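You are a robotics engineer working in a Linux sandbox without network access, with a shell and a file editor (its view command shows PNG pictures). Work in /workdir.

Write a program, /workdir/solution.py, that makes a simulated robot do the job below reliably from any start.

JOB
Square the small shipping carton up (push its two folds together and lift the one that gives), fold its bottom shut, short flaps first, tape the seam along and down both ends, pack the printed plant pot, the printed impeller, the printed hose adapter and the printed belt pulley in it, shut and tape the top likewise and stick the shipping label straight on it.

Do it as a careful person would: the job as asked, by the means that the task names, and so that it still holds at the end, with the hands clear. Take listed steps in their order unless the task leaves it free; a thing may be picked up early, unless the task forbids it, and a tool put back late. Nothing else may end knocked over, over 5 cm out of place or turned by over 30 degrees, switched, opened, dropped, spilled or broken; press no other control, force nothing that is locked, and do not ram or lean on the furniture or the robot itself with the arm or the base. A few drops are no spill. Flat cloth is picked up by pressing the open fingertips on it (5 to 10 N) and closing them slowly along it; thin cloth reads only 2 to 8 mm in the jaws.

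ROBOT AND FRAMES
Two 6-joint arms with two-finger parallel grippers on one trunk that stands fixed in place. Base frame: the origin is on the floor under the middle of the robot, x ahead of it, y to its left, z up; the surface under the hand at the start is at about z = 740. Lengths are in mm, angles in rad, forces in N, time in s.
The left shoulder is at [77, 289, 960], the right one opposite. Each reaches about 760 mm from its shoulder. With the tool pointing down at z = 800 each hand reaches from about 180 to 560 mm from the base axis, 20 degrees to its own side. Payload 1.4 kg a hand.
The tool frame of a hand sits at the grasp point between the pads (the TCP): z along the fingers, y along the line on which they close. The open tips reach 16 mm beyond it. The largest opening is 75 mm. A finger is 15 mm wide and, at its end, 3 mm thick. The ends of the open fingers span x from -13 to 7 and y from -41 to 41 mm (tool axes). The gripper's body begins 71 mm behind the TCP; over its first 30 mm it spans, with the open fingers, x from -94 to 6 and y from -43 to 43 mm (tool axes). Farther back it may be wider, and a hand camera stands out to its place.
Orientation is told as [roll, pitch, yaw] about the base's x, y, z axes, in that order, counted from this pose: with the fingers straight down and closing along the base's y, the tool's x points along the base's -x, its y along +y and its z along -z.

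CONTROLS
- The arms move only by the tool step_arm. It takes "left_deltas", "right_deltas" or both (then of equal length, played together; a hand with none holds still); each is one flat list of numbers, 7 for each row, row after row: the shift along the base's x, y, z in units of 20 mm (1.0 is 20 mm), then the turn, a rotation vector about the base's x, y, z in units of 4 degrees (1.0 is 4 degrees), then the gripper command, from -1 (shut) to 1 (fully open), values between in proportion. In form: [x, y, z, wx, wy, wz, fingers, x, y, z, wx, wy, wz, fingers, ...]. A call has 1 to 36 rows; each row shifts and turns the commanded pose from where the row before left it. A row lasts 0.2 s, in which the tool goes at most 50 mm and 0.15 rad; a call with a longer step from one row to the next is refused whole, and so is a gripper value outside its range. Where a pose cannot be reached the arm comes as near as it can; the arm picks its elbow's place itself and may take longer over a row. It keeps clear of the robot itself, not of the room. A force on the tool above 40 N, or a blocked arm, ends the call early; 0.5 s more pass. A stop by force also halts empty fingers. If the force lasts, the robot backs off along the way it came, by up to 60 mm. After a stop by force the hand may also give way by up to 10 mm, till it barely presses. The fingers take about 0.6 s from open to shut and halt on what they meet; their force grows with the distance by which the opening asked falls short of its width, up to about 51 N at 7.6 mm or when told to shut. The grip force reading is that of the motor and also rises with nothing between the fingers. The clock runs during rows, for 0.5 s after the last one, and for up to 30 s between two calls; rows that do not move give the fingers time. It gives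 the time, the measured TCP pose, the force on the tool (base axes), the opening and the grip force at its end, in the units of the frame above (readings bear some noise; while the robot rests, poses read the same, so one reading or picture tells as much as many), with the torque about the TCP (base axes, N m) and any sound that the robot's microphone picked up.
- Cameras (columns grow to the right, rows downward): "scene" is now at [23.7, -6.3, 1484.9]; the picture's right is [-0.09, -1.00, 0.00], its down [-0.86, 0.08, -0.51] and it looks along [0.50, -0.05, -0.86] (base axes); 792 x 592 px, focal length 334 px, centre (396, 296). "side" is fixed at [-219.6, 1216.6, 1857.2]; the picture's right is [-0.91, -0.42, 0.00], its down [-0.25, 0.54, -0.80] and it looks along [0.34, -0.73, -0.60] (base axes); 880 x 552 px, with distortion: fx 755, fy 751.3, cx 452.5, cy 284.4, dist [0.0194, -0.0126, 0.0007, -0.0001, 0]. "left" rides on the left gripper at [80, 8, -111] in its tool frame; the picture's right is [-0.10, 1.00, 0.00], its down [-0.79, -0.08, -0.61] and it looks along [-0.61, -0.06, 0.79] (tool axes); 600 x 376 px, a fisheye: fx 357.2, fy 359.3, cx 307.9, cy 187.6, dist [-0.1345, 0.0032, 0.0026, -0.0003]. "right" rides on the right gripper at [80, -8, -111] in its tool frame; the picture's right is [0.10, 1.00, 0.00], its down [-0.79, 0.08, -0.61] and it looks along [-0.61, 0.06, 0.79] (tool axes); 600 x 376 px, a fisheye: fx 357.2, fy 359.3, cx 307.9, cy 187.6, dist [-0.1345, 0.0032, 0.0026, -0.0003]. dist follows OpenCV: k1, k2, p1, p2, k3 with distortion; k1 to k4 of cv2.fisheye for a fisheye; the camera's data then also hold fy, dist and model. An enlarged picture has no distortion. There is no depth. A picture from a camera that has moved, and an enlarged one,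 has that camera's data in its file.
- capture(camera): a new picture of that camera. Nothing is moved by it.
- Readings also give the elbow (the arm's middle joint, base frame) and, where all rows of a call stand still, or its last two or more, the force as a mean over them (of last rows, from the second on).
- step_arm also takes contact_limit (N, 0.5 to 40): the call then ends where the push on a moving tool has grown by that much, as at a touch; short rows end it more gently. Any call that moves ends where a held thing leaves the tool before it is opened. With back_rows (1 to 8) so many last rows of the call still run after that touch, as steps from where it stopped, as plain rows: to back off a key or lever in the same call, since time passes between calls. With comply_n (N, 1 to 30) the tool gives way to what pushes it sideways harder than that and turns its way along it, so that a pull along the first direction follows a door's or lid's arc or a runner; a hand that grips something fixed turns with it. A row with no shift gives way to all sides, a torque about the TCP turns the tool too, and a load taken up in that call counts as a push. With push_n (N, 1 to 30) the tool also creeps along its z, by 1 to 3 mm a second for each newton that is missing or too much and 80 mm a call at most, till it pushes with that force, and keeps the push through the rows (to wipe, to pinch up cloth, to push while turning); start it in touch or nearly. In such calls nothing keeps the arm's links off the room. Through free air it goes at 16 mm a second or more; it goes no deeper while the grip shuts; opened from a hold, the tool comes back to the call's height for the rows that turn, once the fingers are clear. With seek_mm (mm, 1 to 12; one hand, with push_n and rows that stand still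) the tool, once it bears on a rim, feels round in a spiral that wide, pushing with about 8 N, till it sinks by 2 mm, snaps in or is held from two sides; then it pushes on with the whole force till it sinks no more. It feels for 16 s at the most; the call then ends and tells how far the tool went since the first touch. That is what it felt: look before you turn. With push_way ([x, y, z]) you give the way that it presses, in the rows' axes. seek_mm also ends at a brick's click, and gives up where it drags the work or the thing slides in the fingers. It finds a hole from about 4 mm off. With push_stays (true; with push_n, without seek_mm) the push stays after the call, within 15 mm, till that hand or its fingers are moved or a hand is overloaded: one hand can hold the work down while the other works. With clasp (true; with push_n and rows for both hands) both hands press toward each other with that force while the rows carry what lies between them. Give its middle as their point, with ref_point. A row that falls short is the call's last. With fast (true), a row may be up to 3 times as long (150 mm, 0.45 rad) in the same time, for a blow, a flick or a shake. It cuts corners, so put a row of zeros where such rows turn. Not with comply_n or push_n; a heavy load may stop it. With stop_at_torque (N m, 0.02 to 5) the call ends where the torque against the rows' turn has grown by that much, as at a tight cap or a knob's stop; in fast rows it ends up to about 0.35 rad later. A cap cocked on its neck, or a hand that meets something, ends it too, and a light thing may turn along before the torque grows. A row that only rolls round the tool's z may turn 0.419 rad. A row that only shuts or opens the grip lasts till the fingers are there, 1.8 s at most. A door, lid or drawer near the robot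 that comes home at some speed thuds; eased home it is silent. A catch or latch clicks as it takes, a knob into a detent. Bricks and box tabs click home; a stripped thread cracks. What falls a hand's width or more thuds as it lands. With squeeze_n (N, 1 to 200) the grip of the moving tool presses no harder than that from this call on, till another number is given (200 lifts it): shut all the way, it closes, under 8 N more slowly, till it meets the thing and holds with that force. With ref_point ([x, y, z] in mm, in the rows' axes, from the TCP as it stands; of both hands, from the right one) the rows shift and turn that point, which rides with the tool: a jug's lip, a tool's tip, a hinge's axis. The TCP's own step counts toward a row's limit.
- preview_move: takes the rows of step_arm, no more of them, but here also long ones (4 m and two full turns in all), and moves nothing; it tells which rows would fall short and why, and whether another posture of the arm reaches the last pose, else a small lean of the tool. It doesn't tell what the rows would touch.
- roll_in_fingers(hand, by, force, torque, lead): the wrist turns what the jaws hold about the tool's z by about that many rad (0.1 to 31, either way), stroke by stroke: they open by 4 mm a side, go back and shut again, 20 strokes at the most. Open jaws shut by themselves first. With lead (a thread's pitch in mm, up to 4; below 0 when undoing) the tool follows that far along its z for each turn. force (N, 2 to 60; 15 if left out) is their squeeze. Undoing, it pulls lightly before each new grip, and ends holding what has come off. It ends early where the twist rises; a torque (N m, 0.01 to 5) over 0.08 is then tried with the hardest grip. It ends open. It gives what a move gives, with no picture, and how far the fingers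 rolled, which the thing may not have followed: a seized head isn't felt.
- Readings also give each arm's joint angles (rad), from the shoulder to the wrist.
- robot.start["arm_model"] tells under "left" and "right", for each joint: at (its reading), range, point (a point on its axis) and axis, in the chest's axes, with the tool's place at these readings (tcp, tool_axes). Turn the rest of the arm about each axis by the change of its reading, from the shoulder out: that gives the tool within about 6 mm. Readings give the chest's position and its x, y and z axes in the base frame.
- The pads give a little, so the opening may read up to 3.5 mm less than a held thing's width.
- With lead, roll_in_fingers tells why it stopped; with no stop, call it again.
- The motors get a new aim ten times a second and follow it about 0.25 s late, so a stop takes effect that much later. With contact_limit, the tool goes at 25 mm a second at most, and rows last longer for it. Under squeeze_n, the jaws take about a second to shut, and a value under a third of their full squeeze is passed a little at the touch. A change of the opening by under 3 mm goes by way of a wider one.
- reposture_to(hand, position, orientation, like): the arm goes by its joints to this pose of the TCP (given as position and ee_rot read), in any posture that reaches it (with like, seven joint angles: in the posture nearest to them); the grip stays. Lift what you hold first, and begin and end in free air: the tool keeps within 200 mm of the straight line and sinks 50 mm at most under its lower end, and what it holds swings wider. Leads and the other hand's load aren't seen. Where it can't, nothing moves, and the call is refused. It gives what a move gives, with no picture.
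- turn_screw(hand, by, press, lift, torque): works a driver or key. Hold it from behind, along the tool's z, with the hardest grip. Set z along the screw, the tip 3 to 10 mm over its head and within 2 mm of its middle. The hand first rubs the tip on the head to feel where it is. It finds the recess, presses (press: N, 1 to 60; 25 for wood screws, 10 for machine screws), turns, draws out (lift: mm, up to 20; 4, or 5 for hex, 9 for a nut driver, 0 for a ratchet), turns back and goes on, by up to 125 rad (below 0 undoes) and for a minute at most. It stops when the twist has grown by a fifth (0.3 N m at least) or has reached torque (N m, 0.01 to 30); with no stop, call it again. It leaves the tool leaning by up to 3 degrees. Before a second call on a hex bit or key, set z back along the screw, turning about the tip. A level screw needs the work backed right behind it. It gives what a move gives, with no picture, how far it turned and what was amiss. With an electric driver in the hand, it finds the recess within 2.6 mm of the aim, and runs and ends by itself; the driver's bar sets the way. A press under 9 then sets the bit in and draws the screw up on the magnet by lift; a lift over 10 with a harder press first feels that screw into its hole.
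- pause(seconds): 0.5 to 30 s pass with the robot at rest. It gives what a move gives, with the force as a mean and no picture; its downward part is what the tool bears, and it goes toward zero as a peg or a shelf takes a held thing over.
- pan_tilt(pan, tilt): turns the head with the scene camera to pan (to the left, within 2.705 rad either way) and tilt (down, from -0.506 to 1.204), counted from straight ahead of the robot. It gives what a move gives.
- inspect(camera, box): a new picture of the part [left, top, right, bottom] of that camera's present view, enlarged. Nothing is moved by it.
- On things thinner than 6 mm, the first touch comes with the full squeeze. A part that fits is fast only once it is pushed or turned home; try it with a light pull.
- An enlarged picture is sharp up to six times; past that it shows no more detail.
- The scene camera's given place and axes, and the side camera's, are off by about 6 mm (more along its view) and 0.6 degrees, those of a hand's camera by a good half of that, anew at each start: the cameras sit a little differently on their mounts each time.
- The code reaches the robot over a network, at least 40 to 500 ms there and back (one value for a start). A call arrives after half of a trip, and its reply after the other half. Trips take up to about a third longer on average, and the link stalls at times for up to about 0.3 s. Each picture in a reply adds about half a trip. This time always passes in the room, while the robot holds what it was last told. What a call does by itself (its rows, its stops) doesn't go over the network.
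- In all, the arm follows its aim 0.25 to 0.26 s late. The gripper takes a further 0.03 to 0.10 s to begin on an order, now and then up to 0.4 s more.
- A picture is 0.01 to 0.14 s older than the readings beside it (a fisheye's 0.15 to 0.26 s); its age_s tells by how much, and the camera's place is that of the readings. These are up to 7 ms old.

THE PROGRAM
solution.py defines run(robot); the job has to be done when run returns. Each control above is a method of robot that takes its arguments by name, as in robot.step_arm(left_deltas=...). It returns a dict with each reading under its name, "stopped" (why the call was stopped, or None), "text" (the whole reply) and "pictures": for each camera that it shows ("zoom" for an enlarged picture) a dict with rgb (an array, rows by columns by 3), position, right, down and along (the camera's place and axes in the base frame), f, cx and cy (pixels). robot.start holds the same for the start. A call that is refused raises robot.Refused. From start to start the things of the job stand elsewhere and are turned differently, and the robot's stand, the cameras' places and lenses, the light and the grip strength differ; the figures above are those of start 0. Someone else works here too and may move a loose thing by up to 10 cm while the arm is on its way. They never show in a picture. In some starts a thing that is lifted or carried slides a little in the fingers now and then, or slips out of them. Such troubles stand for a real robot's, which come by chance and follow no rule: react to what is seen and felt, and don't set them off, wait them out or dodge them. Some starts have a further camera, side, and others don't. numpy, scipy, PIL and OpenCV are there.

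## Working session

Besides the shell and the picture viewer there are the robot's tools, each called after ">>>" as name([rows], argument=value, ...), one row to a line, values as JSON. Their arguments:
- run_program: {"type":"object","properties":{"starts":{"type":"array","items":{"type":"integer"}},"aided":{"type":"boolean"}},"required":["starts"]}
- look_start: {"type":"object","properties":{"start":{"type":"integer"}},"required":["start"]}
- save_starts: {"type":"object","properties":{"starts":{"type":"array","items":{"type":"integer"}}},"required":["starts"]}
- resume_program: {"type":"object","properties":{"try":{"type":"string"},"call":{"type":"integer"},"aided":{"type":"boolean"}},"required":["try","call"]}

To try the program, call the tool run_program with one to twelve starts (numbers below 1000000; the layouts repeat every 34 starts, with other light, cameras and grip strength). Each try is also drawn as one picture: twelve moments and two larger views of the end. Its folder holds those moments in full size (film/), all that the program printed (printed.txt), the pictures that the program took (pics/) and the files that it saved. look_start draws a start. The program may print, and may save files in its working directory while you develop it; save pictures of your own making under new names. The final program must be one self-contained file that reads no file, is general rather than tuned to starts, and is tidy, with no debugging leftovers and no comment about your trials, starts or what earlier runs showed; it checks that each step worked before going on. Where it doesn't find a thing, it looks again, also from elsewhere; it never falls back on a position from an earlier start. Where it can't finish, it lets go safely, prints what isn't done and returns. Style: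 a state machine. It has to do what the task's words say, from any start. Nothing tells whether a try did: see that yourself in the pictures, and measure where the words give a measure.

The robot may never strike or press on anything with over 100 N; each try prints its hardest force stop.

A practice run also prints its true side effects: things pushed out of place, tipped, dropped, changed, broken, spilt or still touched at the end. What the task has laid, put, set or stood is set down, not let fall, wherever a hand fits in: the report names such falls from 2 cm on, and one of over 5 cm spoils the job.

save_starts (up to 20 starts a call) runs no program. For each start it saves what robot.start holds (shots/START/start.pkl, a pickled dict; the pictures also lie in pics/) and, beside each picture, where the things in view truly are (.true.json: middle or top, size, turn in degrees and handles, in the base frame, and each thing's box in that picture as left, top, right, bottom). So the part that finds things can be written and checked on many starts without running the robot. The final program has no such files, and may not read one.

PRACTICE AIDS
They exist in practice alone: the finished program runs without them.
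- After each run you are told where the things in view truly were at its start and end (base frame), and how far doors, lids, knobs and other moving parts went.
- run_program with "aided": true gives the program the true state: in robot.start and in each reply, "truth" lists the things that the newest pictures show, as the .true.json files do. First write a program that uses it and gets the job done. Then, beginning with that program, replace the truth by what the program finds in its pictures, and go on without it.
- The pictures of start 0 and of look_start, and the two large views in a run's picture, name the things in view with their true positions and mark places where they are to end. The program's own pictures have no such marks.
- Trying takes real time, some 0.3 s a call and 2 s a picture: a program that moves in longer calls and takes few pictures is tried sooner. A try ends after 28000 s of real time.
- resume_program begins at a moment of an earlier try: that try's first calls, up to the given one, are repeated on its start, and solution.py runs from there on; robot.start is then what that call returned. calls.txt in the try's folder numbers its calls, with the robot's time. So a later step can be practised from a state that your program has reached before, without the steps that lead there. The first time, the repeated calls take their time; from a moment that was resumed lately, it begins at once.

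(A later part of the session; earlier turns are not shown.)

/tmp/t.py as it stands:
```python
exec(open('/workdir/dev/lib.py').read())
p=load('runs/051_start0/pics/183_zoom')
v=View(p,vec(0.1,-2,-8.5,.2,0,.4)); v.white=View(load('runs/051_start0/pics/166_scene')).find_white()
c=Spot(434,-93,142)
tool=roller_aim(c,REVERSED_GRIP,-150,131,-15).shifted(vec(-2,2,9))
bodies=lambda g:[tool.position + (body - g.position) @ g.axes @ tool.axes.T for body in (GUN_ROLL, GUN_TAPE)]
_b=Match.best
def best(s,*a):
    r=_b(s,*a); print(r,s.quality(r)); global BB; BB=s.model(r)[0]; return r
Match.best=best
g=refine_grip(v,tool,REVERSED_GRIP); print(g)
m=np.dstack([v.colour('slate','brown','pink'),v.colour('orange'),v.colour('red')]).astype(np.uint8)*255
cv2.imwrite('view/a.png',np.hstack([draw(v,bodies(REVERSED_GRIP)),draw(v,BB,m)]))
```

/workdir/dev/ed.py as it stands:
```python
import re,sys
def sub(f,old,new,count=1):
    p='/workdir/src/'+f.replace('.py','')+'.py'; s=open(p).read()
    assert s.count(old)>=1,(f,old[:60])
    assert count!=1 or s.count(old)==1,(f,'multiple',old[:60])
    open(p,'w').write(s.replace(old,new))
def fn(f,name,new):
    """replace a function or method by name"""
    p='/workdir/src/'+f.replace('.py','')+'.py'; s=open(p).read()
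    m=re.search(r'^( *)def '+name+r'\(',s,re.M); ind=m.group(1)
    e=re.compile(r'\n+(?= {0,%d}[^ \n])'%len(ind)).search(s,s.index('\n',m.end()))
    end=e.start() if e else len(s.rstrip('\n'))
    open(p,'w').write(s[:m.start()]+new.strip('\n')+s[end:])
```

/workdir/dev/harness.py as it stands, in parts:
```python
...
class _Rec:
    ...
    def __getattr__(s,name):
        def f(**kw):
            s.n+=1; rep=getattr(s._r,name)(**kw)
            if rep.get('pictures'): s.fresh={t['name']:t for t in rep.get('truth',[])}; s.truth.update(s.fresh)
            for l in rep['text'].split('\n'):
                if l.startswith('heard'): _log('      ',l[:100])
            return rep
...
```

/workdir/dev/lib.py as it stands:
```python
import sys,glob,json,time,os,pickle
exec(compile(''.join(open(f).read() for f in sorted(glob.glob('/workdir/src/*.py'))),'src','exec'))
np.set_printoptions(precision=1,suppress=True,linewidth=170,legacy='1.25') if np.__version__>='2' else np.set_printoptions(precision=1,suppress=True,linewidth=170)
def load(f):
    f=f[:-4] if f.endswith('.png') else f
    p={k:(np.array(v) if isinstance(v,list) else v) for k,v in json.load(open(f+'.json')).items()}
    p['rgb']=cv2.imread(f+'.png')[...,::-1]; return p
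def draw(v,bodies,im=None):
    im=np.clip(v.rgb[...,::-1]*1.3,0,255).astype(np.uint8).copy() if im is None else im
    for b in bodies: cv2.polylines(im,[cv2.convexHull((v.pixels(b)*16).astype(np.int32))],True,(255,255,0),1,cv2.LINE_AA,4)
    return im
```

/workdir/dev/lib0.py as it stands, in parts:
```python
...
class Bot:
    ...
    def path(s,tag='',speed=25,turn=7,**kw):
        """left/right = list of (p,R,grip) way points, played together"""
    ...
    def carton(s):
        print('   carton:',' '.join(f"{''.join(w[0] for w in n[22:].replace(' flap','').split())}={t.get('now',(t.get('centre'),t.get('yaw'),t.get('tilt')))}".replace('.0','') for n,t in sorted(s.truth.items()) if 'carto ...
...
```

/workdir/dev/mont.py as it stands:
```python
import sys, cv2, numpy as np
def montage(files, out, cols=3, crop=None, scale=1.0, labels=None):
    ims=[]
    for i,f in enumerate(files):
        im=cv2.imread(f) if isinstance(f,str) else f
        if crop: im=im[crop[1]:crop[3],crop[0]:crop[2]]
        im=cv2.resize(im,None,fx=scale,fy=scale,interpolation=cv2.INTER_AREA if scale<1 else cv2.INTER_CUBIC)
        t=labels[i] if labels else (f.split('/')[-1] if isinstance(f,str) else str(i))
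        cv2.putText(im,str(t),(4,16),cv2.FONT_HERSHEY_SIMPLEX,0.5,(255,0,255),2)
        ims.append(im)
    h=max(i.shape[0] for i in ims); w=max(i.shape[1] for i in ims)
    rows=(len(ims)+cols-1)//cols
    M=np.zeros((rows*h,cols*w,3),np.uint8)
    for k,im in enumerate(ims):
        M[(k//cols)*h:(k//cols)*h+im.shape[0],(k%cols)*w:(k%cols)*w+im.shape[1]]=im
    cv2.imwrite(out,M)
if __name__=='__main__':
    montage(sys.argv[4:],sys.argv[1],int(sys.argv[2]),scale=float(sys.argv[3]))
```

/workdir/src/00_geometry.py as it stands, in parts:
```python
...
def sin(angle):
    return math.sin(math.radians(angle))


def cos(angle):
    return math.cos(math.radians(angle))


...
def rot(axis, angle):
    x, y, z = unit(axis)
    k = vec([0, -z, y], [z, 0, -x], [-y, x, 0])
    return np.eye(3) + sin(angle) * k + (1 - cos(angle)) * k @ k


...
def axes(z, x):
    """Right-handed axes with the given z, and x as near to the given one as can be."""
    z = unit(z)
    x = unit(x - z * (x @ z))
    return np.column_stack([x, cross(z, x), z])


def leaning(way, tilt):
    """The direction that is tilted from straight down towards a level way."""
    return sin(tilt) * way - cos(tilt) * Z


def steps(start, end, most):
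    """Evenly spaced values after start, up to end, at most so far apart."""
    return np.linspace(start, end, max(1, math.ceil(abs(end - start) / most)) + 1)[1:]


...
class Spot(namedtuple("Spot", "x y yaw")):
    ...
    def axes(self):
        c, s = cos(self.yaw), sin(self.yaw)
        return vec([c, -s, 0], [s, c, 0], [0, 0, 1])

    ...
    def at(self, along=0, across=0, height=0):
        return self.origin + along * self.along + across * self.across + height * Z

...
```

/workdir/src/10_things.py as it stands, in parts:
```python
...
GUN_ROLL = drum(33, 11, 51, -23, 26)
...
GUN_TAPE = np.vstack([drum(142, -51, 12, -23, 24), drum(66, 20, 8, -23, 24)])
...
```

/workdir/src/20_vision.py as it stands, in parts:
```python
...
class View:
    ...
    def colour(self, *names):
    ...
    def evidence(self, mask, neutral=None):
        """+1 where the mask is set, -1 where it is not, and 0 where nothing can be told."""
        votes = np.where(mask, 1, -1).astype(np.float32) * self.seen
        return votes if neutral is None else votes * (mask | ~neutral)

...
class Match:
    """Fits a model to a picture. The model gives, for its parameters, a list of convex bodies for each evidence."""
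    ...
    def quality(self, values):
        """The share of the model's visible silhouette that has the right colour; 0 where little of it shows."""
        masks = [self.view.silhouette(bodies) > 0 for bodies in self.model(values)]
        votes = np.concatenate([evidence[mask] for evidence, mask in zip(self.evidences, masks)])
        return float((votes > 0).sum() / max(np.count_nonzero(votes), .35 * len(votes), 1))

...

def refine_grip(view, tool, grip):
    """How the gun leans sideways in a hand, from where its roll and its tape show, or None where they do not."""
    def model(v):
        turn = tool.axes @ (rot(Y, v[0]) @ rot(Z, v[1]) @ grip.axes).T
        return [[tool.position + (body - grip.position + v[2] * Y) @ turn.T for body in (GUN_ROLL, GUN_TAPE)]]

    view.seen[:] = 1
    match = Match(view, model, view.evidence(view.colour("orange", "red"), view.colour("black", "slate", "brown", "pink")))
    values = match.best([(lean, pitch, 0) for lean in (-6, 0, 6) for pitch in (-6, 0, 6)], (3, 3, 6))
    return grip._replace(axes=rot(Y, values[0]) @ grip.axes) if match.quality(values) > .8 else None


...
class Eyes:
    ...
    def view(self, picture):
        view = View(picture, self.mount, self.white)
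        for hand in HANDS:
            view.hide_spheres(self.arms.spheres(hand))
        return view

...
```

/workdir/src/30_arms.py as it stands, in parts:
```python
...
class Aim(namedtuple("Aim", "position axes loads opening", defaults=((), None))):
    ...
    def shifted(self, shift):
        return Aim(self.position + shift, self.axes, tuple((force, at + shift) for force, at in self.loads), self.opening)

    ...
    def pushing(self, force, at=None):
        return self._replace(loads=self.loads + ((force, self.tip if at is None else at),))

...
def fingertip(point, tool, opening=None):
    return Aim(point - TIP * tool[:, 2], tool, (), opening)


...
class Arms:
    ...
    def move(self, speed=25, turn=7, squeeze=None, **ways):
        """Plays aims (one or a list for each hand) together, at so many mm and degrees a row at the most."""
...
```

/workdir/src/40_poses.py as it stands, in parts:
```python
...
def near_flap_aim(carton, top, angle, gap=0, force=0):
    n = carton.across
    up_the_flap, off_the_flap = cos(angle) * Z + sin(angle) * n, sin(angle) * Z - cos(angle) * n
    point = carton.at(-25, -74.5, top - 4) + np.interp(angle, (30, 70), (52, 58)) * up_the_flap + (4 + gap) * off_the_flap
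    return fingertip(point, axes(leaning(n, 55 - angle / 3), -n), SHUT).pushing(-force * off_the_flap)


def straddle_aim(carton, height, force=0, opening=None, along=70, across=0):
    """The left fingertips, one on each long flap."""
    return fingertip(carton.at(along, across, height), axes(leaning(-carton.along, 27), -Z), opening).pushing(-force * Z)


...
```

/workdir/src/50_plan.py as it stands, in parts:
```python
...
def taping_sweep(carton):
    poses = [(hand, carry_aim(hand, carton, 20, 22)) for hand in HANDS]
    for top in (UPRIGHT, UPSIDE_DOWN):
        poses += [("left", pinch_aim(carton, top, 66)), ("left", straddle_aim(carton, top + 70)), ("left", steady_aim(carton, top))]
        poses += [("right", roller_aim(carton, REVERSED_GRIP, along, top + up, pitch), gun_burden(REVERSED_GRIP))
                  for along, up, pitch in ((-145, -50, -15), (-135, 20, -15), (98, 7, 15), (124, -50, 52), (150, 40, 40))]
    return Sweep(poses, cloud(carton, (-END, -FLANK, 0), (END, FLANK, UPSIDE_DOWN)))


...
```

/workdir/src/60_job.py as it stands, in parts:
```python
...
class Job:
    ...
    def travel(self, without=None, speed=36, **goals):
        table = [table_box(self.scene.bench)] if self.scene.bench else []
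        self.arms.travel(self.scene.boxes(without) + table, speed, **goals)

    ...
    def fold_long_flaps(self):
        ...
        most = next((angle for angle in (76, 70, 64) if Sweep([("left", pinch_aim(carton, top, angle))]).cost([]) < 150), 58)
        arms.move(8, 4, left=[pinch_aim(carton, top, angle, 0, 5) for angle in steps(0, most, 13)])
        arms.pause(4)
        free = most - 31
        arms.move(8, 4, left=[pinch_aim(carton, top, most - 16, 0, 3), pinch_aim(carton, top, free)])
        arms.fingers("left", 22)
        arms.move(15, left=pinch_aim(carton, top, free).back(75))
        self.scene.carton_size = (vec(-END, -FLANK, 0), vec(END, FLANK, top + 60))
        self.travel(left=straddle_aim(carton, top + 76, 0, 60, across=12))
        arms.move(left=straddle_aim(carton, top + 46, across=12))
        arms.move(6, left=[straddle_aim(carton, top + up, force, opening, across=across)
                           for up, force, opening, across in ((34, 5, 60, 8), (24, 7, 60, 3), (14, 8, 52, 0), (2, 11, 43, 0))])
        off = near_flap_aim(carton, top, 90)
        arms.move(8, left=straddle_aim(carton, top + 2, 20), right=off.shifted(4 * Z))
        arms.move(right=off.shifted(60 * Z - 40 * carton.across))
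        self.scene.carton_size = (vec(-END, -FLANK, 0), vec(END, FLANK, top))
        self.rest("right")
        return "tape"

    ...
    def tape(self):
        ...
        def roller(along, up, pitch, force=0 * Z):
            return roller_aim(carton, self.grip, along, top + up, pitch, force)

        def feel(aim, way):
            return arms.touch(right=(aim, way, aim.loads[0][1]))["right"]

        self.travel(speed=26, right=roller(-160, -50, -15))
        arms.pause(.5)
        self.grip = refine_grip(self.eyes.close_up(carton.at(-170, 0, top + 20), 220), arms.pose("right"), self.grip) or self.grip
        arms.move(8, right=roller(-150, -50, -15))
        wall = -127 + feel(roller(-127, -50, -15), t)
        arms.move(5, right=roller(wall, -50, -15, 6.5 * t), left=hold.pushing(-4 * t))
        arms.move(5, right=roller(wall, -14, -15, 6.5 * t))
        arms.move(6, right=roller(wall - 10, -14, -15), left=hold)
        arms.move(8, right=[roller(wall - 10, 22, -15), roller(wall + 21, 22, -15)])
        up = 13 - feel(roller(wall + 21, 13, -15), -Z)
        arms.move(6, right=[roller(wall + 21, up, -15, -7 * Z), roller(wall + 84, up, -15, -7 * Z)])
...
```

View /workdir/view/a.png

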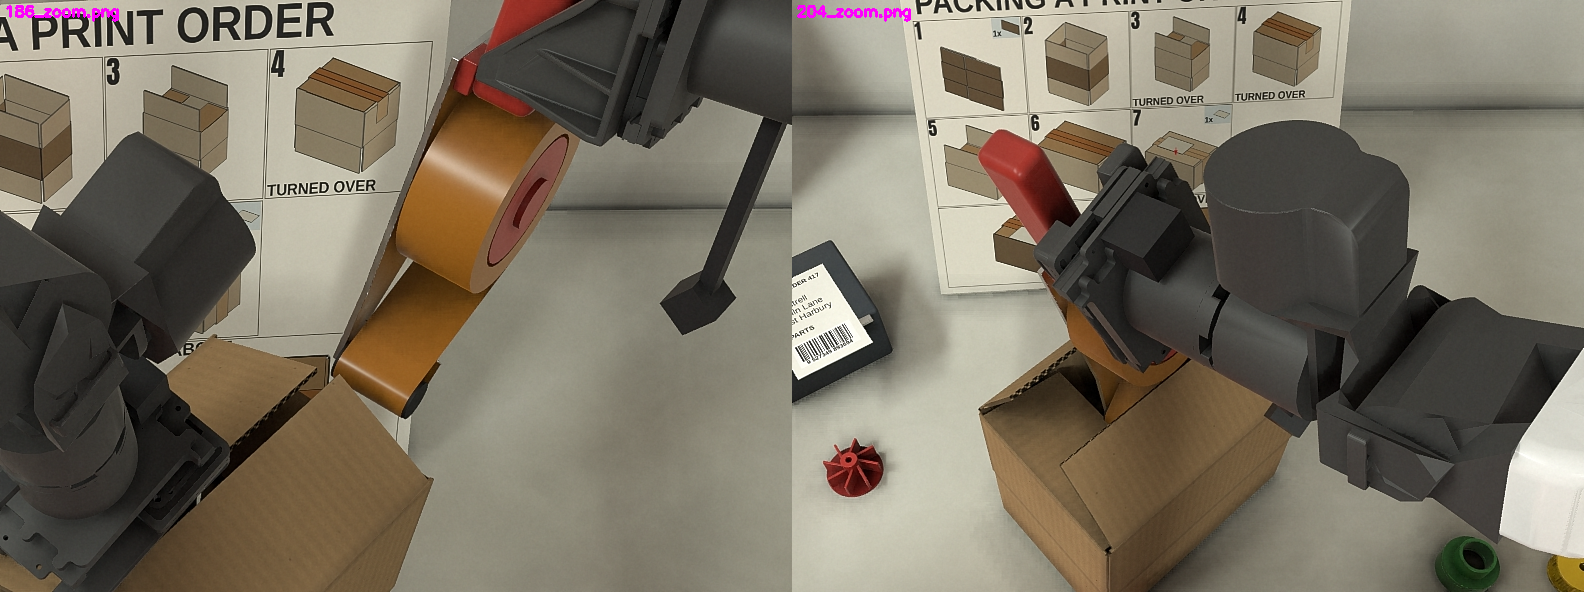

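```bash
cd /workdir; grep -n "! " dev/*.py | head -5; grep -rn "heard" runs/039_start8/log.txt | head -3;  sed -n 1,60p dev/e8.py | cut -c1-220 | head -70; grep -n "def gun" -A40 runs/039_start8/solution.py 2>/dev/null | head -5; ls runs/039_start8
```

```text
130:     ! heard: rip
132:     ! heard: rip
138:     ! heard: rip
def run(robot):
    b=Bot(robot)
    b.go('away',left=(A(300,300,960),DOWN),right=(A(300,-300,960),DOWN))
    b.cap('scene'); t=b.truth['small shipping carton']
    c=A(t['centre'][0],t['centre'][1],0); u=rot(Z,t['yaw'])@X; v=np.cross(Z,u); M=np.column_stack([u,v,Z])
    P=lambda a,z,d=0: c+a*u+d*v+z*Z
    RL=frame(.5*v+.15*u-.85*Z,x=-u); RR=frame(.1*v-.3*u-.9*Z,x=-v)
    def L(a,z,d,F=(0,0,0)): return loaded('left',tip(P(a,z,d),RL),RL,A(F),P(a,z,d))
    def Rr(a,z,d,F=(0,0,0)): return loaded('right',tip(P(a,z,d),RR),RR,A(F),P(a,z,d))
    def look(): b.zoom('scene',P(30,800),300,'z'); b.carton()
    b.go('over',left=L(20,860,-150)+(-1,),right=Rr(280,860,-30)+(-1,))
    b.go('down',left=L(20,760,-150),right=Rr(280,760,-30))
    b.go('touch',left=L(20,734,-145),right=Rr(275,735,-30),speed=8)
    zl=tips(b,'left')[2]; zr=tips(b,'right')[2]; print(zl,zr)
    b.go('up',left=L(20,zl+6,-145),right=Rr(275,zr+2,-30),speed=8)
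    b.go('in',left=L(20,zl+6,-117),speed=5)
    b.go('pin',left=L(20,zl+3,-116,-10*Z),speed=5)
    b.go('push',right=Rr(262,zr+2,-25,-3*u),speed=5)
    def arc(a):
        r=math.radians(a); off=min(20,a*.5)
        return Rr(112+(150-off)*math.cos(r),743+(150-off)*math.sin(r),-25,-2*u)
    b.path('arc',right=[arc(a) for a in (5,10,20,35,50,70,90)],speed=8); look()
    RR=frame(.1*v-.55*u-.8*Z,x=-v)
    for top in (110,125,140,150):
        b.path('arc',right=[arc(a) for a in range(90,top+1,10)]+[arc(top)],speed=10); look()
        b.path('back',right=[arc(a) for a in range(top-10,30 if top<130 else 50,-15)],speed=15); look()
        b.path('arc',right=[arc(a) for a in (60,75,90)],speed=15)
    b.path('off',left=[L(20,790,-150),(A(300,300,960),DOWN)],right=[Rr(200,930,-50),Rr(200,950,-150)])
    b.cap('scene'); b.carton(); t=b.truth['small shipping carton']
    c=A(t['centre'][0],t['centre'][1],0); u=rot(Z,t['yaw'])@X; v=np.cross(Z,u)
    def clasp(h,c,u,s,gap,F,beta=62,th0=25,axle=(-10,15)):
        sg=1 if h=='left' else -1; v=np.cross(Z,u); n=-sg*u
        w=math.cos(math.radians(th0))*v-math.sin(math.radians(th0))*Z
        z=math.cos(math.radians(beta))*w-math.sin(math.radians(beta))*n
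        R=rot(-u,90*s)@frame(z,x=-n)
        P=c+(113+gap)*n+rot(-u,90*s)@(axle[0]*v+axle[1]*Z)
        return loaded(h,tip(P,R),R,-F*n,P)+(.6,)
    def both(c,u,s,gap,F): return {h:clasp(h,c,u,s,gap,F) for h in ('left','right')}
    def seq(l): return {h:[w[h] for w in l] for h in ('left','right')}
    b.go('pre',**both(c+930*Z,u,0,45,0))
    b.go('down',**both(c+818*Z,u,0,25,0))
    b.go('squeeze',**both(c+818*Z,u,0,-2,5),speed=6); look()
    u1=-Y; c1=A(420,0,0)
    def hz(s): a=math.radians(90*s); return 740+77*math.cos(a)+127*math.sin(a)
    b.path('turn',**seq([both(c+(c1-c)*s+(hz(s)+20)*Z,unit(u+(u1-u)*s),s,-2,5) for s in (0,.17,.33,.5)]),speed=12,turn=5); look()
    b.path('turn',**seq([both(c+(c1-c)*s+(hz(s)+20)*Z,unit(u+(u1-u)*s),s,-2,5) for s in (.67,.83,1)]),speed=12,turn=5); look()
    b.go('set',**both(c1+866*Z,u1,1,-2,5),speed=5); look()
    b.go('let',**both(c1+866*Z,u1,1,30,0),speed=10); look()
    T=b.truth; N='small shipping carton'
    l,r=A(T[N+' left wall']['centre']),A(T[N+' right wall']['centre']); c=(l+r)/2; c[2]=0; u=unit(r-l); v=np.cross(Z,u); print(c,u)
    def sf(h,ang,r=55,gap=0,F=1.5,tilt=30):
        n=(-1 if h=='left' else 1)*u; a=math.radians(ang); d=math.cos(a)*Z-math.sin(a)*n; m=math.cos(a)*n+math.sin(a)*Z
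        R=frame(-math.cos(math.radians(tilt))*Z-math.sin(math.radians(tilt))*n,x=n)
        P=c+108.5*n+913*Z+r*d+(6+gap)*m
        return loaded(h,tip(P,R),R,-F*m,P)+(-1,)
    def bs(*a,**k): return {h:sf(h,*a,**k) for h in ('left','right')}
    def lk(): b.zoom('scene',c+880*Z,260,'z'); b.carton()
    b.go('out',**both(c1+880*Z,u1,1,70,0))
    b.swing('pre',**bs(0,gap=60,F=0,tilt=50))
    for top in (60,90,120,150):
313:    def gun(s,h,lam,F=(0,0,0),d=0):
314-        l=math.radians(lam); gx=-math.cos(l)*Z-math.sin(l)*t; gy=-math.cos(l)*t+math.sin(l)*Z
315-        Rg=np.column_stack([gx,gy,np.cross(gx,gy)]); P=c+s*t+(H+h)*Z+d*n; O=P-Rg@A(142,-51,0); p,R,_=at(O,Rg,G)
316-        return loads('right',p,R,(5.5*Z,O+Rg@A(25,-5,-3)),(A(F),P))
317-    b.swing('raise',right=gun(-180,0,-15)); b.zoom('scene',c+950*Z-100*t,260,'z'); print(b.truth.get('red tape gun'),c,t); b.cap('side')
01_scene.json
01_scene.png
02_z.json
02_z.png
03_z.json
03_z.png
04_z.json
04_z.png
05_z.json
05_z.png
06_z.json
06_z.png
07_z.json
07_z.png
08_z.json
08_z.png
09_z.json
09_z.png
10_z.json
10_z.png
11_scene.json
11_scene.png
12_z.json
12_z.png
13_z.json
13_z.png
14_z.json
14_z.png
15_z.json
15_z.png
16_z.json
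16_z.png
17_z.json
17_z.png
18_z.json
18_z.png
19_z.json
19_z.png
20_z.json
20_z.png
21_z.json
21_z.png
22_z.json
22_z.png
23_z.json
23_z.png
24_z.json
24_z.png
25_z.json
25_z.png
26_z.json
26_z.png
27_z.json
27_z.png
28_z.json
28_z.png
29_z.json
29_z.png
30_z.json
30_z.png
31_left.json
31_left.png
32_z.json
32_z.png
33_z.json
33_z.png
34_z.json
34_z.png
35_z.json
35_z.png
36_z.json
36_z.png
37_z.json
37_z.png
38_z.json
38_z.png
39_z.json
39_z.png
40_z.json
40_z.png
41_z.json
41_z.png
42_z.json
42_z.png
43_z.json
43_z.png
44_scene.json
44_scene.png
45_z.json
45_z.png
46_z.json
46_z.png
47_z.json
47_z.png
48_z.json
48_z.png
49_side.json
49_side.png
50_z.json
50_z.png
51_z.json
51_z.png
52_z.json
52_z.png
53_z.json
53_z.png
54_z.json
54_z.png
55_z.json
55_z.png
calls.txt
film
film.png
log.txt
pics
printed.txt
rec.pkl
solution.py
```

```bash
cd /workdir; grep -n "'     !'\|! " runs/039_start8/solution.py | head -5 | cut -c1-260; sed -n 318,372p runs/039_start8/solution.py | cut -c1-200; sed -n 120,160p runs/039_start8/log.txt | cut -c1-170
```

```text
75:            if l and not any(k.endswith(e) for e in ('time_s','_position','_ee_rot','_wrist_force','_torque','_width','_finger_force','angles','_elbow','chest position','chest axes','tilt','mean force','so far',"tool's z of")): print('     !',l)
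    c=A(451.5,-71,0)
    def rl():
        p,R=b.pose('right'); Rg=R@G[1].T; P=p-Rg@G[0]+Rg@A(142,-51,0); return A((P-c)@t,(P-c)@n,P[2]-H)
    def st(tag,w,pic=True,**k):
        b.path(tag,right=w,**k); P=rl(); s=''
        if pic:
            b.zoom('scene',c+(P[0]-20)*t+(H+P[2]-10)*Z,110,'z')
        print('     roller',P,s)
    b.G=G; F=6.5
    g=lambda s,h,lam,F=0*Z: gun(s,h,lam,F,d=-5)
    st('near',[g(-145,-48,-15)],pic=False)
    b.go('press',right=g(-124,-48,-15,F*t),left=hold(H+2,20,.15,Fs=[(-4*t,c+70*t+H*Z)]),speed=5)
    st('roll',[g(-124,-16,-15,F*t)],speed=5,pic=False)
    b.go('off',right=g(-134,-16,-15),left=hold(H+2,20,.15),speed=6)
    st('hop',[g(-134,20,-15),g(-103,20,-15),g(-103,7,-15)],speed=8,pic=False)
    st('press',[g(-103,7,-15,-F*Z)],speed=5)
    st('roll',[g(-40,7,-15,-F*Z)],speed=6)
    b.path('let go',left=[hold(H+2,0,.15),hold(H+70,0,.15,110)],speed=10); lk()
    b.swing('park',left=(A(330,430,1000),frame(A(.3,0,-1),x=-X)))
    st('unload',[g(-40,7,-15),g(-40,25,-15)],speed=6); b.carton()
    st('roll',[g(-35,7,-15),g(-35,7,-15,-F*Z),g(30,7,0,-F*Z),g(98,7,15,-F*Z)],speed=6); b.carton()
    st('tilt',[g(98,7,15),g(100,25,15),g(135,20,50),g(140,-12,50)],speed=8)
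    w=rot(Z,-85)@X; RF=frame(-math.cos(math.radians(55))*Z+math.sin(math.radians(55))*w,x=-w)
    def far(back,F=0,Ft=0): P=c+55*t+58*n+H*Z; return loads('left',tip(P,RF)-back*RF[:,2],RF,(-F*Z+Ft*t,P))+(-1,)
    st('tilt',[g(140,-12,60)],speed=8,pic=False)
    b.swing('over',left=[far(150)]); b.go('down',left=far(20)); b.go('hold',left=far(0,10),speed=8)
    b.go('press',right=g(124,-14,60,-F*t),left=far(0,10,3),speed=5)
    st('roll',[g(124,-55,60,-F*t)],speed=5); b.carton()
    b.go('off',right=g(140,-50,60),left=far(0,10),speed=6)
    b.path('up',left=[far(0),far(150)],speed=15); b.swing('park',left=(A(330,430,1000),frame(A(.3,0,-1),x=-X)))
    st('cut',[g(150,-20,50),g(160,60,30)],speed=10,pic=False)
    b.swing('away',right=g(-180,60,-15)); lk(); b.cap('side'); b.zoom('side',c+880*Z,160,'z')
RESUME=('031_start8',148)

# ---- development harness: records calls, replays them on resume
import pickle as _pk
class _Rec:
    def __init__(s,robot,resume):
        s._r=robot; s.Refused=robot.Refused; s._f=open('rec.pkl','wb'); s._old=[]; s.n=0
        if resume:
            f=open('/workdir/runs/%s/rec.pkl'%resume[0],'rb')
            s._old=[_pk.load(f) for _ in range(resume[1]+1)]
            s.start=s._take('start',{})
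        else:
            s.start=robot.start; s._put('start',{},robot.start)
    def _put(s,name,kw,rep):
        if isinstance(rep,dict):
            rep=dict(rep); rep['pictures']={c:{**p,'rgb':cv2.imencode('.png',p['rgb'],[cv2.IMWRITE_PNG_COMPRESSION,1])[1]} for c,p in rep.get('pictures',{}).items()}
        _pk.dump((name,kw,rep),s._f); s._f.flush()
    def _take(s,name,kw):
        n,k,rep=s._old.pop(0); _pk.dump((n,k,rep),s._f); s._f.flush()
        assert n==name,('replay differs',s.n,n,name)
        if not s._old: print('==== live from call',s.n)
        if not isinstance(rep,dict): raise s.Refused(rep)
        rep=dict(rep); rep['pictures']={c:{**p,'rgb':cv2.imdecode(p['rgb'],cv2.IMREAD_UNCHANGED)} for c,p in rep['pictures'].items()}
#122 [257] over | r 480,-338,875 e 1,2,0 r 0,0,0 F -10,-2,0 w55.8 
#123 [260] down | r 483,-337,766 e 4,3,2 r 0,0,0 F 2,0,2 w55.8 
#124 [261] grip | r 482,-338,765 e 2,2,0 r 0,0,0 F -3,0,0 w21.9 
#125 [264] lift | r 475,-333,895 e -4,6,-20 r 2,3,0 F -8,0,-7 w21.9 
{'name': 'red tape gun', 'centre': [494.0, -371.0, 897.0], 'size': [307.0, 125.0, 58.0], 'yaw': -87.0, 'tilt': 4, 'foot_top_z': [859.0, 934.0], 'handles': [[471.0, -278.0
#127 [270] raise | r 592,-290,1098 e 2,1,-39 r 1,7,-1 F 9,0,0 w21.9 
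{'name': 'red tape gun', 'centre': [592.0, -297.0, 1050.0], 'size': [307.0, 125.0, 58.0], 'yaw': 119.0, 'tilt': 90, 'foot_top_z': [885.0, 1215.0], 'handles': [[597.0, -30
#130 [274] near | r 568,-265,1046 e -2,1,-41 r 1,7,0 F -3,0,-5 w21.9 
     roller [-147.8    2.8  -44.5] 
#131 [278] press | l 418,4,936 e 36,-14,68 r -7,-11,1 F -1,4,20 w42.8 | r 557,-248,1048 e 25,-40,-17 r -7,-3,-9 F 7,-6,-1 w21.9 
     ! heard: rip
#132 [280] roll | r 556,-248,1075 e 25,-40,-23 r -7,-3,-8 F 10,-8,-6 w21.9 
     ! heard: rip
     roller [-123.6    0.5  -14.2] 
#133 [283] off | l 415,6,934 e 50,-34,70 r -12,-14,0 F 1,1,20 w42.8 | r 560,-253,1084 e -3,3,-37 r 1,7,0 F -2,0,-9 w21.9 
#134 [286] hop | r 546,-229,1108 e 0,0,-37 r 0,7,0 F 3,0,-2 w21.9 
     roller [-106.     2.8   17. ] 
#135 [289] press | r 545,-230,1096 e 0,3,0 r 2,1,0 F -9,0,-3 w21.9 
     ! heard: rip
     roller [-106.3   -2.     5.2] 
#137 [292] roll | r 518,-179,1099 e 5,0,5 r 1,-1,0 F 5,-1,4 w21.9 
     ! heard: rip, rip
     roller [-51.7   2.9   6.5] 
#139 [297] let go | l 394,30,1000 e 1,0,-5 r 0,0,0 F 1,-1,-2 w42.8 
   carton: =([384, -109, 866], -60, 90) bb=90.6 bw=91.4 fb=90.8 lb=102.4 lt=-0 lw=88.6 rb=96.8 rw=88.6
#141 [301] park | l 332,431,999 e 2,1,-1 r 0,0,0 F 5,2,2 w42.8 
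#142 [304] unload | r 516,-174,1120 e 1,0,-46 r -1,8,0 F 0,1,-5 w21.9 
     roller [-42.4   5.5  29.7] 
   carton: =([384, -109, 866], -60, 90) bb=90.6 bw=91.4 fb=90.8 lb=100.6 rb=96.8 rw=88.6
#145 [317] roll | r 400,24,1118 e 6,-1,13 r 3,-2,-1 F -2,-2,0 w21.9 
     ! heard: rip, rip, rip
     roller [94.4  2.9 10.1] 
   carton: =([385, -108, 866], -60, 90) bb=90.6 bw=91.4 fb=90.7 lb=99.3 lw=88.6 rb=96.8
#147 [325] tilt | r 326,155,1062 e 3,4,-24 r -1,2,1 F 1,1,0 w21.9 
==== live from call 148
     roller [142.6   2.6  -6.3] 
#149 [330] tilt | r 315,173,1034 e 4,2,-27 r -2,2,1 F -1,-10,-4 w21.9 
     roller [139.    0.8 -10.3] 
#150 [333] over | l 462,143,1016 e 0,2,-1 r 0,0,1 F -9,-1,-4 w0.0 
   GAP (21, 22, 39, 5, 6)
#151 [335] down | l 473,36,946 e 1,1,4 r 0,0,0 F -2,1,1 w0.0 
```

```bash
cd /workdir; grep -n -B1 heard runs/052_start0/log.txt | cut -c1-120; sed -i "s/_log('      ',l\[:100\])/_log('   !',l[:100])/" dev/harness.py
```

```text
42-#152 303s tape:406 tou |r 606,-187,1048 e4,-4,10 F4,-2,-4 w21.8
43:       heard: rip
44-#153 306s tape:407 tap |l 408,-3,925 e9,25,2 F-4,5,21 w45.2 |r 607,-185,1048 e-3,5,11 F1,-2,-4 w21.8
45:       heard: rip
--
53-#161 327s tape:414 tra |l 392,298,1219 e-2,-2,-1 F0,-2,-4 w43.2
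54:       heard: snap
```

```bash
cd /workdir; cat > /tmp/e.py <<'EOF'
import sys; sys.path.insert(0,'/workdir/dev')
from ed import *
fn('40_poses','straddle_aim','''def straddle_aim(carton, top, angle=90, gap=0, force=0):
    """The left fingertips, one over each long flap; the far flap is folded in by an angle."""
    n = carton.across
    up_the_flap, off_the_flap = cos(angle) * Z - sin(angle) * n, sin(angle) * Z + cos(angle) * n
    point = carton.at(70, 74.5, top - 4) + 46 * up_the_flap + (5 + gap) * off_the_flap
    return fingertip(point - 31 * n, axes(leaning(-carton.along, 27), -Z), 60).pushing(-force * off_the_flap, point)
''')
sub('50_plan','straddle_aim(carton, top + 70)','straddle_aim(carton, top, 90, 80)')
s=open('/workdir/src/60_job.py').read()
a=s.index("        self.travel(left=straddle_aim(carton, top + 76"); b=s.index("        arms.move(right=off.shifted(60")
s=s[:a]+'''        over = straddle_aim(carton, top, free - 8, 8)
        self.travel(left=over.shifted(45 * Z))
        arms.move(12, left=over)
        arms.move(6, left=[straddle_aim(carton, top, angle, 0, np.interp(angle, (free - 8, 90), (1, 7))) for angle in steps(free - 8, 90, 9)])
        off = near_flap_aim(carton, top, 90)
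        arms.move(8, left=straddle_aim(carton, top).pushing(-20 * Z), right=off.shifted(4 * Z))
'''+s[b:]
open('/workdir/src/60_job.py','w').write(s)
fn('20_vision','refine_grip','''def refine_grip(view, tool, grip):
    """How the gun leans sideways in a hand, from where its roll and its tape show, or None where they do not."""
    def model(v):
        turn = tool.axes @ (rot(Y, v[0]) @ rot(Z, v[1]) @ grip.axes).T
        return [[tool.position + (body - grip.position) @ turn.T for body in (GUN_ROLL, GUN_TAPE)]]

    view.seen[:] = 1
    match = Match(view, model, view.evidence(view.colour("orange", "red"), view.colour("black", "slate", "brown", "pink")))
    values = match.best([(lean, pitch) for lean in (-6, 0, 6) for pitch in (-6, 0, 6)], (3, 3))
    return grip._replace(axes=rot(Y, values[0]) @ grip.axes) if match.quality(values) > .8 else None
''')
EOF
python3 /tmp/e.py; python3 /tmp/t.py; ./mk done
```

```text
[ 1.2 -7.2] 0.9620264015086576
Aim(position=array([-42., -17.,  -4.]), axes=array([[ 1. ,  0. ,  0.2],
       [ 0. , -1. ,  0. ],
       [ 0.2,  0. , -1. ]]), loads=(), opening=None)
01:17:37
```

>>> resume_program(try="runs/050_start0", call=109, aided=true)

```text
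start 0: the program ran to its end; ended at 360 s after 63 calls; force stops 0; side effects: order box back bottom is still touched; order gun is still touched; picture: runs/053_start0/film.png
truly, at the start (base frame, mm): small shipping carton middle [407.0, -21.0, 742.0], turned -72.0 degrees; printed plant pot middle [387.0, 366.0, 764.0], turned 66.0 degrees; small shipping carton inside top [364.0, -34.0, 818.0], turned -72.0 degrees; printed impeller middle [389.0, 205.0, 753.0], turned 149.0 degrees; printed hose adapter middle [301.0, -304.0, 759.0], turned -127.0 degrees; printed belt pulley middle [286.0, -426.0, 751.0], turned -105.0 degrees; shipping label middle [524.0, 278.0, 815.0], turned -57.0 degrees; small shipping carton back bottom flap middle [368.0, -191.0, 751.0], turned to 0.0 degrees (shut 90.0, open 0.0); small shipping carton front bottom flap middle [322.0, -48.0, 742.0], turned to 0.0 degrees (shut 90.0, open 0.0); small shipping carton left bottom flap middle [315.0, -13.0, 748.0], turned to 0.0 degrees (shut 90.0, open 0.0); small shipping carton back wall middle [453.0, -163.0, 751.0], turned to 178.0 degrees (shut 90.0, open 0.0); small shipping carton left wall middle [396.0, 13.0, 748.0], turned to 2.0 degrees (shut 90.0, open 0.0); small shipping carton left top flap middle [477.0, 39.0, 748.0], turned to 0.0 degrees (shut 90.0, open 0.0); small shipping carton back top flap middle [537.0, -136.0, 751.0], turned to 0.0 degrees (shut 90.0, open 0.0); small shipping carton front top flap middle [491.0, 7.0, 742.0], turned to 0.0 degrees (shut 90.0, open 0.0); label feeder middle [546.0, 292.0, 777.0], turned -57.0 degrees
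truly, at the end (base frame, mm): small shipping carton middle [369.0, -159.0, 866.0], turned -52.0 degrees; printed plant pot middle [387.0, 366.0, 764.0], turned 66.0 degrees; small shipping carton inside top [429.0, -112.0, 911.0], turned -52.0 degrees; printed impeller middle [397.0, 237.0, 753.0], turned 123.0 degrees; printed hose adapter middle [292.0, -328.0, 759.0], turned -133.0 degrees; printed belt pulley middle [286.0, -426.0, 751.0], turned -105.0 degrees; shipping label middle [524.0, 278.0, 815.0], turned -57.0 degrees; red tape gun middle [302.0, 40.0, 1048.0], turned -50.0 degrees; small shipping carton back bottom flap middle [462.0, -91.0, 917.0], turned to 90.4 degrees (shut 90.0, open 0.0); small shipping carton left bottom flap middle [384.0, -55.0, 907.0], turned to 99.8 degrees (shut 90.0, open 0.0); small shipping carton back wall middle [492.0, -67.0, 866.0], turned to 91.3 degrees (shut 90.0, open 0.0); small shipping carton left wall middle [362.0, -25.0, 866.0], turned to 88.7 degrees (shut 90.0, open 0.0); small shipping carton front bottom flap middle [399.0, -136.0, 917.0], turned to 90.5 degrees (shut 90.0, open 0.0); small shipping carton right bottom flap middle [477.0, -171.0, 911.0], turned to 92.8 degrees (shut 90.0, open 0.0); small shipping carton back top flap middle [491.0, -68.0, 778.0], turned to 1.9 degrees (shut 90.0, open 0.0); small shipping carton left top flap middle [362.0, -25.0, 781.0], turned to 0.3 degrees (shut 90.0, open 0.0)
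truly, parts that move: small shipping carton back bottom flap turns from 90 (shut) to 0 (open) degrees: 0 at the start, -1.5 to 90.5 on the way, 90.4 at the end; small shipping carton front bottom flap turns from 90 (shut) to 0 (open) degrees: 0 at the start, -1.5 to 90.7 on the way, 90.5 at the end; small shipping carton left bottom flap turns from 90 (shut) to 0 (open) degrees: 0 at the start, 0 to 100.2 on the way, 99.8 at the end; small shipping carton back wall turns from 90 (shut) to 0 (open) degrees: 178 at the start, 87.8 to 178 on the way, 91.3 at the end; small shipping carton left wall turns from 90 (shut) to 0 (open) degrees: 2 at the start, 2 to 92.2 on the way, 88.7 at the end; small shipping carton left top flap turns from 90 (shut) to 0 (open) degrees: 0 at the start, 0 to 0.4 on the way, 0.3 at the end; small shipping carton back top flap turns from 90 (shut) to 0 (open) degrees: 0 at the start, 0 to 5.3 on the way, 1.9 at the end; small shipping carton front top flap turns from 90 (shut) to 0 (open) degrees: 0 at the start, -0.2 to 7.7 on the way, 0.3 at the end
```

```bash
cd /workdir; ./lg 053 "" "#117"
```

```text
=== /workdir/runs/053_start0
#117 240s fold_long_:363 fol |l 458,22,963 e4,2,3 F0,-1,6 w2.8 |r 462,-107,913 e6,0,-8 F-1,-1,4 w0.0
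#118 245s fold_long_:367 fol |l 423,-9,936 e0,0,9 F-1,2,14 w3.0
#120 252s fold_long_:370 fol |l 431,-3,951 e1,-2,4 F-1,0,0 w2.5
#121 253s fold_long_:371 fin |l 430,-2,948 e-1,-1,1 F0,0,-2 w21.8
#122 255s fold_long_:372 fol |l 366,24,971 e1,-2,-1 F3,0,0 w21.5
#123 261s fold_long_:375 tra |l 414,-11,1006 e-2,0,0 F-9,7,-6 w59.5
#124 262s fold_long_:376 fol |l 414,-13,957 e-1,-2,-5 F2,-2,2 w59.5
#125 267s fold_long_:377 fol |l 400,-28,937 e4,5,15 F0,3,11 w59.5
#126 269s fold_long_:379 fol |l 398,-25,928 e2,7,6 F-6,4,21 w59.2 |r 456,-112,914 e1,-4,-11 F0,0,-4 w0.0
#127 270s fold_long_:380 fol |r 427,-153,930 e-2,-17,-51 F13,6,-16 w0.0
#128 273s fold_long_:382 tra |r 394,-298,1218 e0,2,-2 F-2,-1,-2 w0.0
== tape call 128
   > fit_carton #129 430,-112,129 [] q0.97 | C 371,-160,867 y-52.0 t90 in 431,-112,911 bb=89 bt=5 bw=91 fb=90 ft=0 lb=99 lt=0 lw=88 rb=93
   > fit_carton #129 430,-112,129 [] q0.97 | C 371,-160,867 y-52.0 t90 in 431,-112,911 bb=89 bt=5 bw=91 fb=90 ft=0 lb=99 lt=0 lw=88 rb=93
   > find_gun #130 369,-502,-127 | None
   > find_gun #131 370,-504,-128 | None
#132 278s reach_roun:121 tra |r 383,-462,815 e3,0,0 F-6,4,1 w59.8
   > refine_gun #134 362,-501,-129 from 370,-504,-128 | 371,-505,769 y-127.0 t0
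#135 281s reach_roun:132 rea |r 377,-461,765 e3,0,1 F0,0,1 w59.8
#136 282s reach_roun:133 tou |r 376,-461,746 e2,0,2 F0,0,0 w59.8
#137 284s reach_roun:133 tou |r 376,-461,743 e1,1,7 F0,0,4 w59.8
#138 284s reach_roun:133 tou |r 375,-461,743 e1,0,10 F-2,1,5 w59.8
#139 285s reach_roun:134 rea |r 372,-460,753 e-3,1,-3 F3,1,-3 w59.8
   > refine_gun #141 365,-503,-131 from 364,-503,-128 | 371,-505,769 y-127.0 t0
#142 288s reach_roun:140 rea |r 379,-461,756 e1,0,2 F-4,1,1 w59.8
#143 288s reach_roun:141 set |r 379,-462,754 e2,0,2 F0,0,2 w59.8
#144 290s take_gun:325 fin |r 378,-462,754 e1,0,2 F3,1,1 w22.0
#145 292s take_gun:328 tak |r 374,-462,829 e-4,-1,0 F8,-1,-6 w21.8
#146 298s tape:402 tra |r 597,-283,1047 e1,3,10 F-8,2,-5 w21.8
   > refine_grip #148 [0.  1.4 0. ]
#149 301s tape:405 tap |r 593,-279,1041 e3,-1,4 F4,0,-7 w21.8
#150 303s tape:406 tou |r 571,-253,1043 e2,0,6 F-3,-1,-2 w21.8
#151 304s tape:406 tou |r 569,-250,1045 e4,-3,7 F6,-2,-3 w21.8
   ! heard: rip
#152 306s tape:407 tap |l 396,-50,923 e0,-18,1 F-4,3,17 w59.2 |r 568,-249,1045 e-2,4,7 F0,-3,-6 w21.8
   ! heard: rip
#153 309s tape:408 tap |r 568,-250,1071 e-1,3,-2 F3,-4,-6 w21.8
#154 312s tape:409 tap |l 395,-50,921 e-1,-17,-1 F0,-3,17 w59.2 |r 573,-257,1082 e-2,4,9 F-4,0,-6 w21.8
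#155 314s tape:410 tap |r 558,-237,1117 e2,0,7 F0,0,-6 w21.8
#156 315s tape:411 tou |r 557,-238,1101 e1,-1,11 F8,-1,-1 w21.8
   ! heard: rip
#157 320s tape:412 tap |r 520,-194,1088 e4,-6,-12 F4,-1,1 w21.8
   ! heard: rip
#158 324s tape:413 tap |l 367,-4,985 e-4,-3,-5 F1,-1,0 w59.5
#159 327s tape:414 tra |l 392,298,1217 e-1,-2,-3 F0,-2,-3 w59.5
   ! heard: snap
#161 337s tape:415 tap |r 375,-18,1095 e-1,-6,-23 F-3,-4,-5 w21.8
   > view #162 C 369,-159,866 y-52.0 t90 in 430,-112,911 bb=90 bw=91 fb=90 lb=99 lt=0 lw=88 rb=93 rw=88
#164 346s tape:417 tap |r 274,114,1043 e2,0,11 F0,1,-2 w21.8
#165 349s tape:418 tra |l 445,-12,951 e2,1,1 F-4,2,-1 w0.0
#166 352s tape:419 tou |l 451,-42,933 e7,-5,19 F-1,2,4 w0.0
#167 353s tape:419 tou |l 448,-41,933 e4,-3,11 F0,0,1 w0.0
#168 355s tape:421 tap |l 442,-36,929 e-2,1,-4 F-4,2,10 w0.0
#169 356s tape:422 tou |r 287,98,1041 e1,0,9 F0,3,-4 w21.8
#170 358s tape:422 tou |r 294,91,1039 e2,0,7 F-1,3,-4 w21.8
#171 359s tape:422 tou |r 299,84,1041 e2,1,9 F0,2,-5 w21.8
#172 360s tape:422 tou |r 305,78,1042 e3,0,10 F0,3,-5 w21.8
== EXC ne 1281, in run
<run_path>.Trouble: nothing was felt where it should be
```

```bash
cd /workdir; ls runs/053_start0/film runs/053_start0/pics | grep png | tr '\n' ' '; python3 - <<'EOF'
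import cv2,glob,numpy as np
fs=sorted(glob.glob('runs/053_start0/film/*.png'))[2:6]
ims=[cv2.resize(cv2.imread(f)[40:260,180:480],None,fx=2.6,fy=2.6,interpolation=cv2.INTER_CUBIC) for f in fs]
for im,f in zip(ims,fs): cv2.putText(im,f[-11:],(5,20),0,.7,(255,0,255),2)
cv2.imwrite('view/a.png',np.vstack([np.hstack(ims[:2]),np.hstack(ims[2:])]))
EOF
python3 dev/mont.py view/b.png 2 1 $(ls runs/053_start0/pics/*zoom.png | sed -n '3p;$p')
```

```text
00_215s.png 01_227s.png 02_240s.png 03_253s.png 04_267s.png 05_274s.png 06_274s.png 07_289s.png 08_304s.png 09_324s.png 10_345s.png 11_360s.png 143_zoom.png 149_zoom.png 166_zoom.png 167_scene.png 168_zoom.png 171_zoom.png 178_zoom.png 186_zoom.png 202_zoom.png 
```

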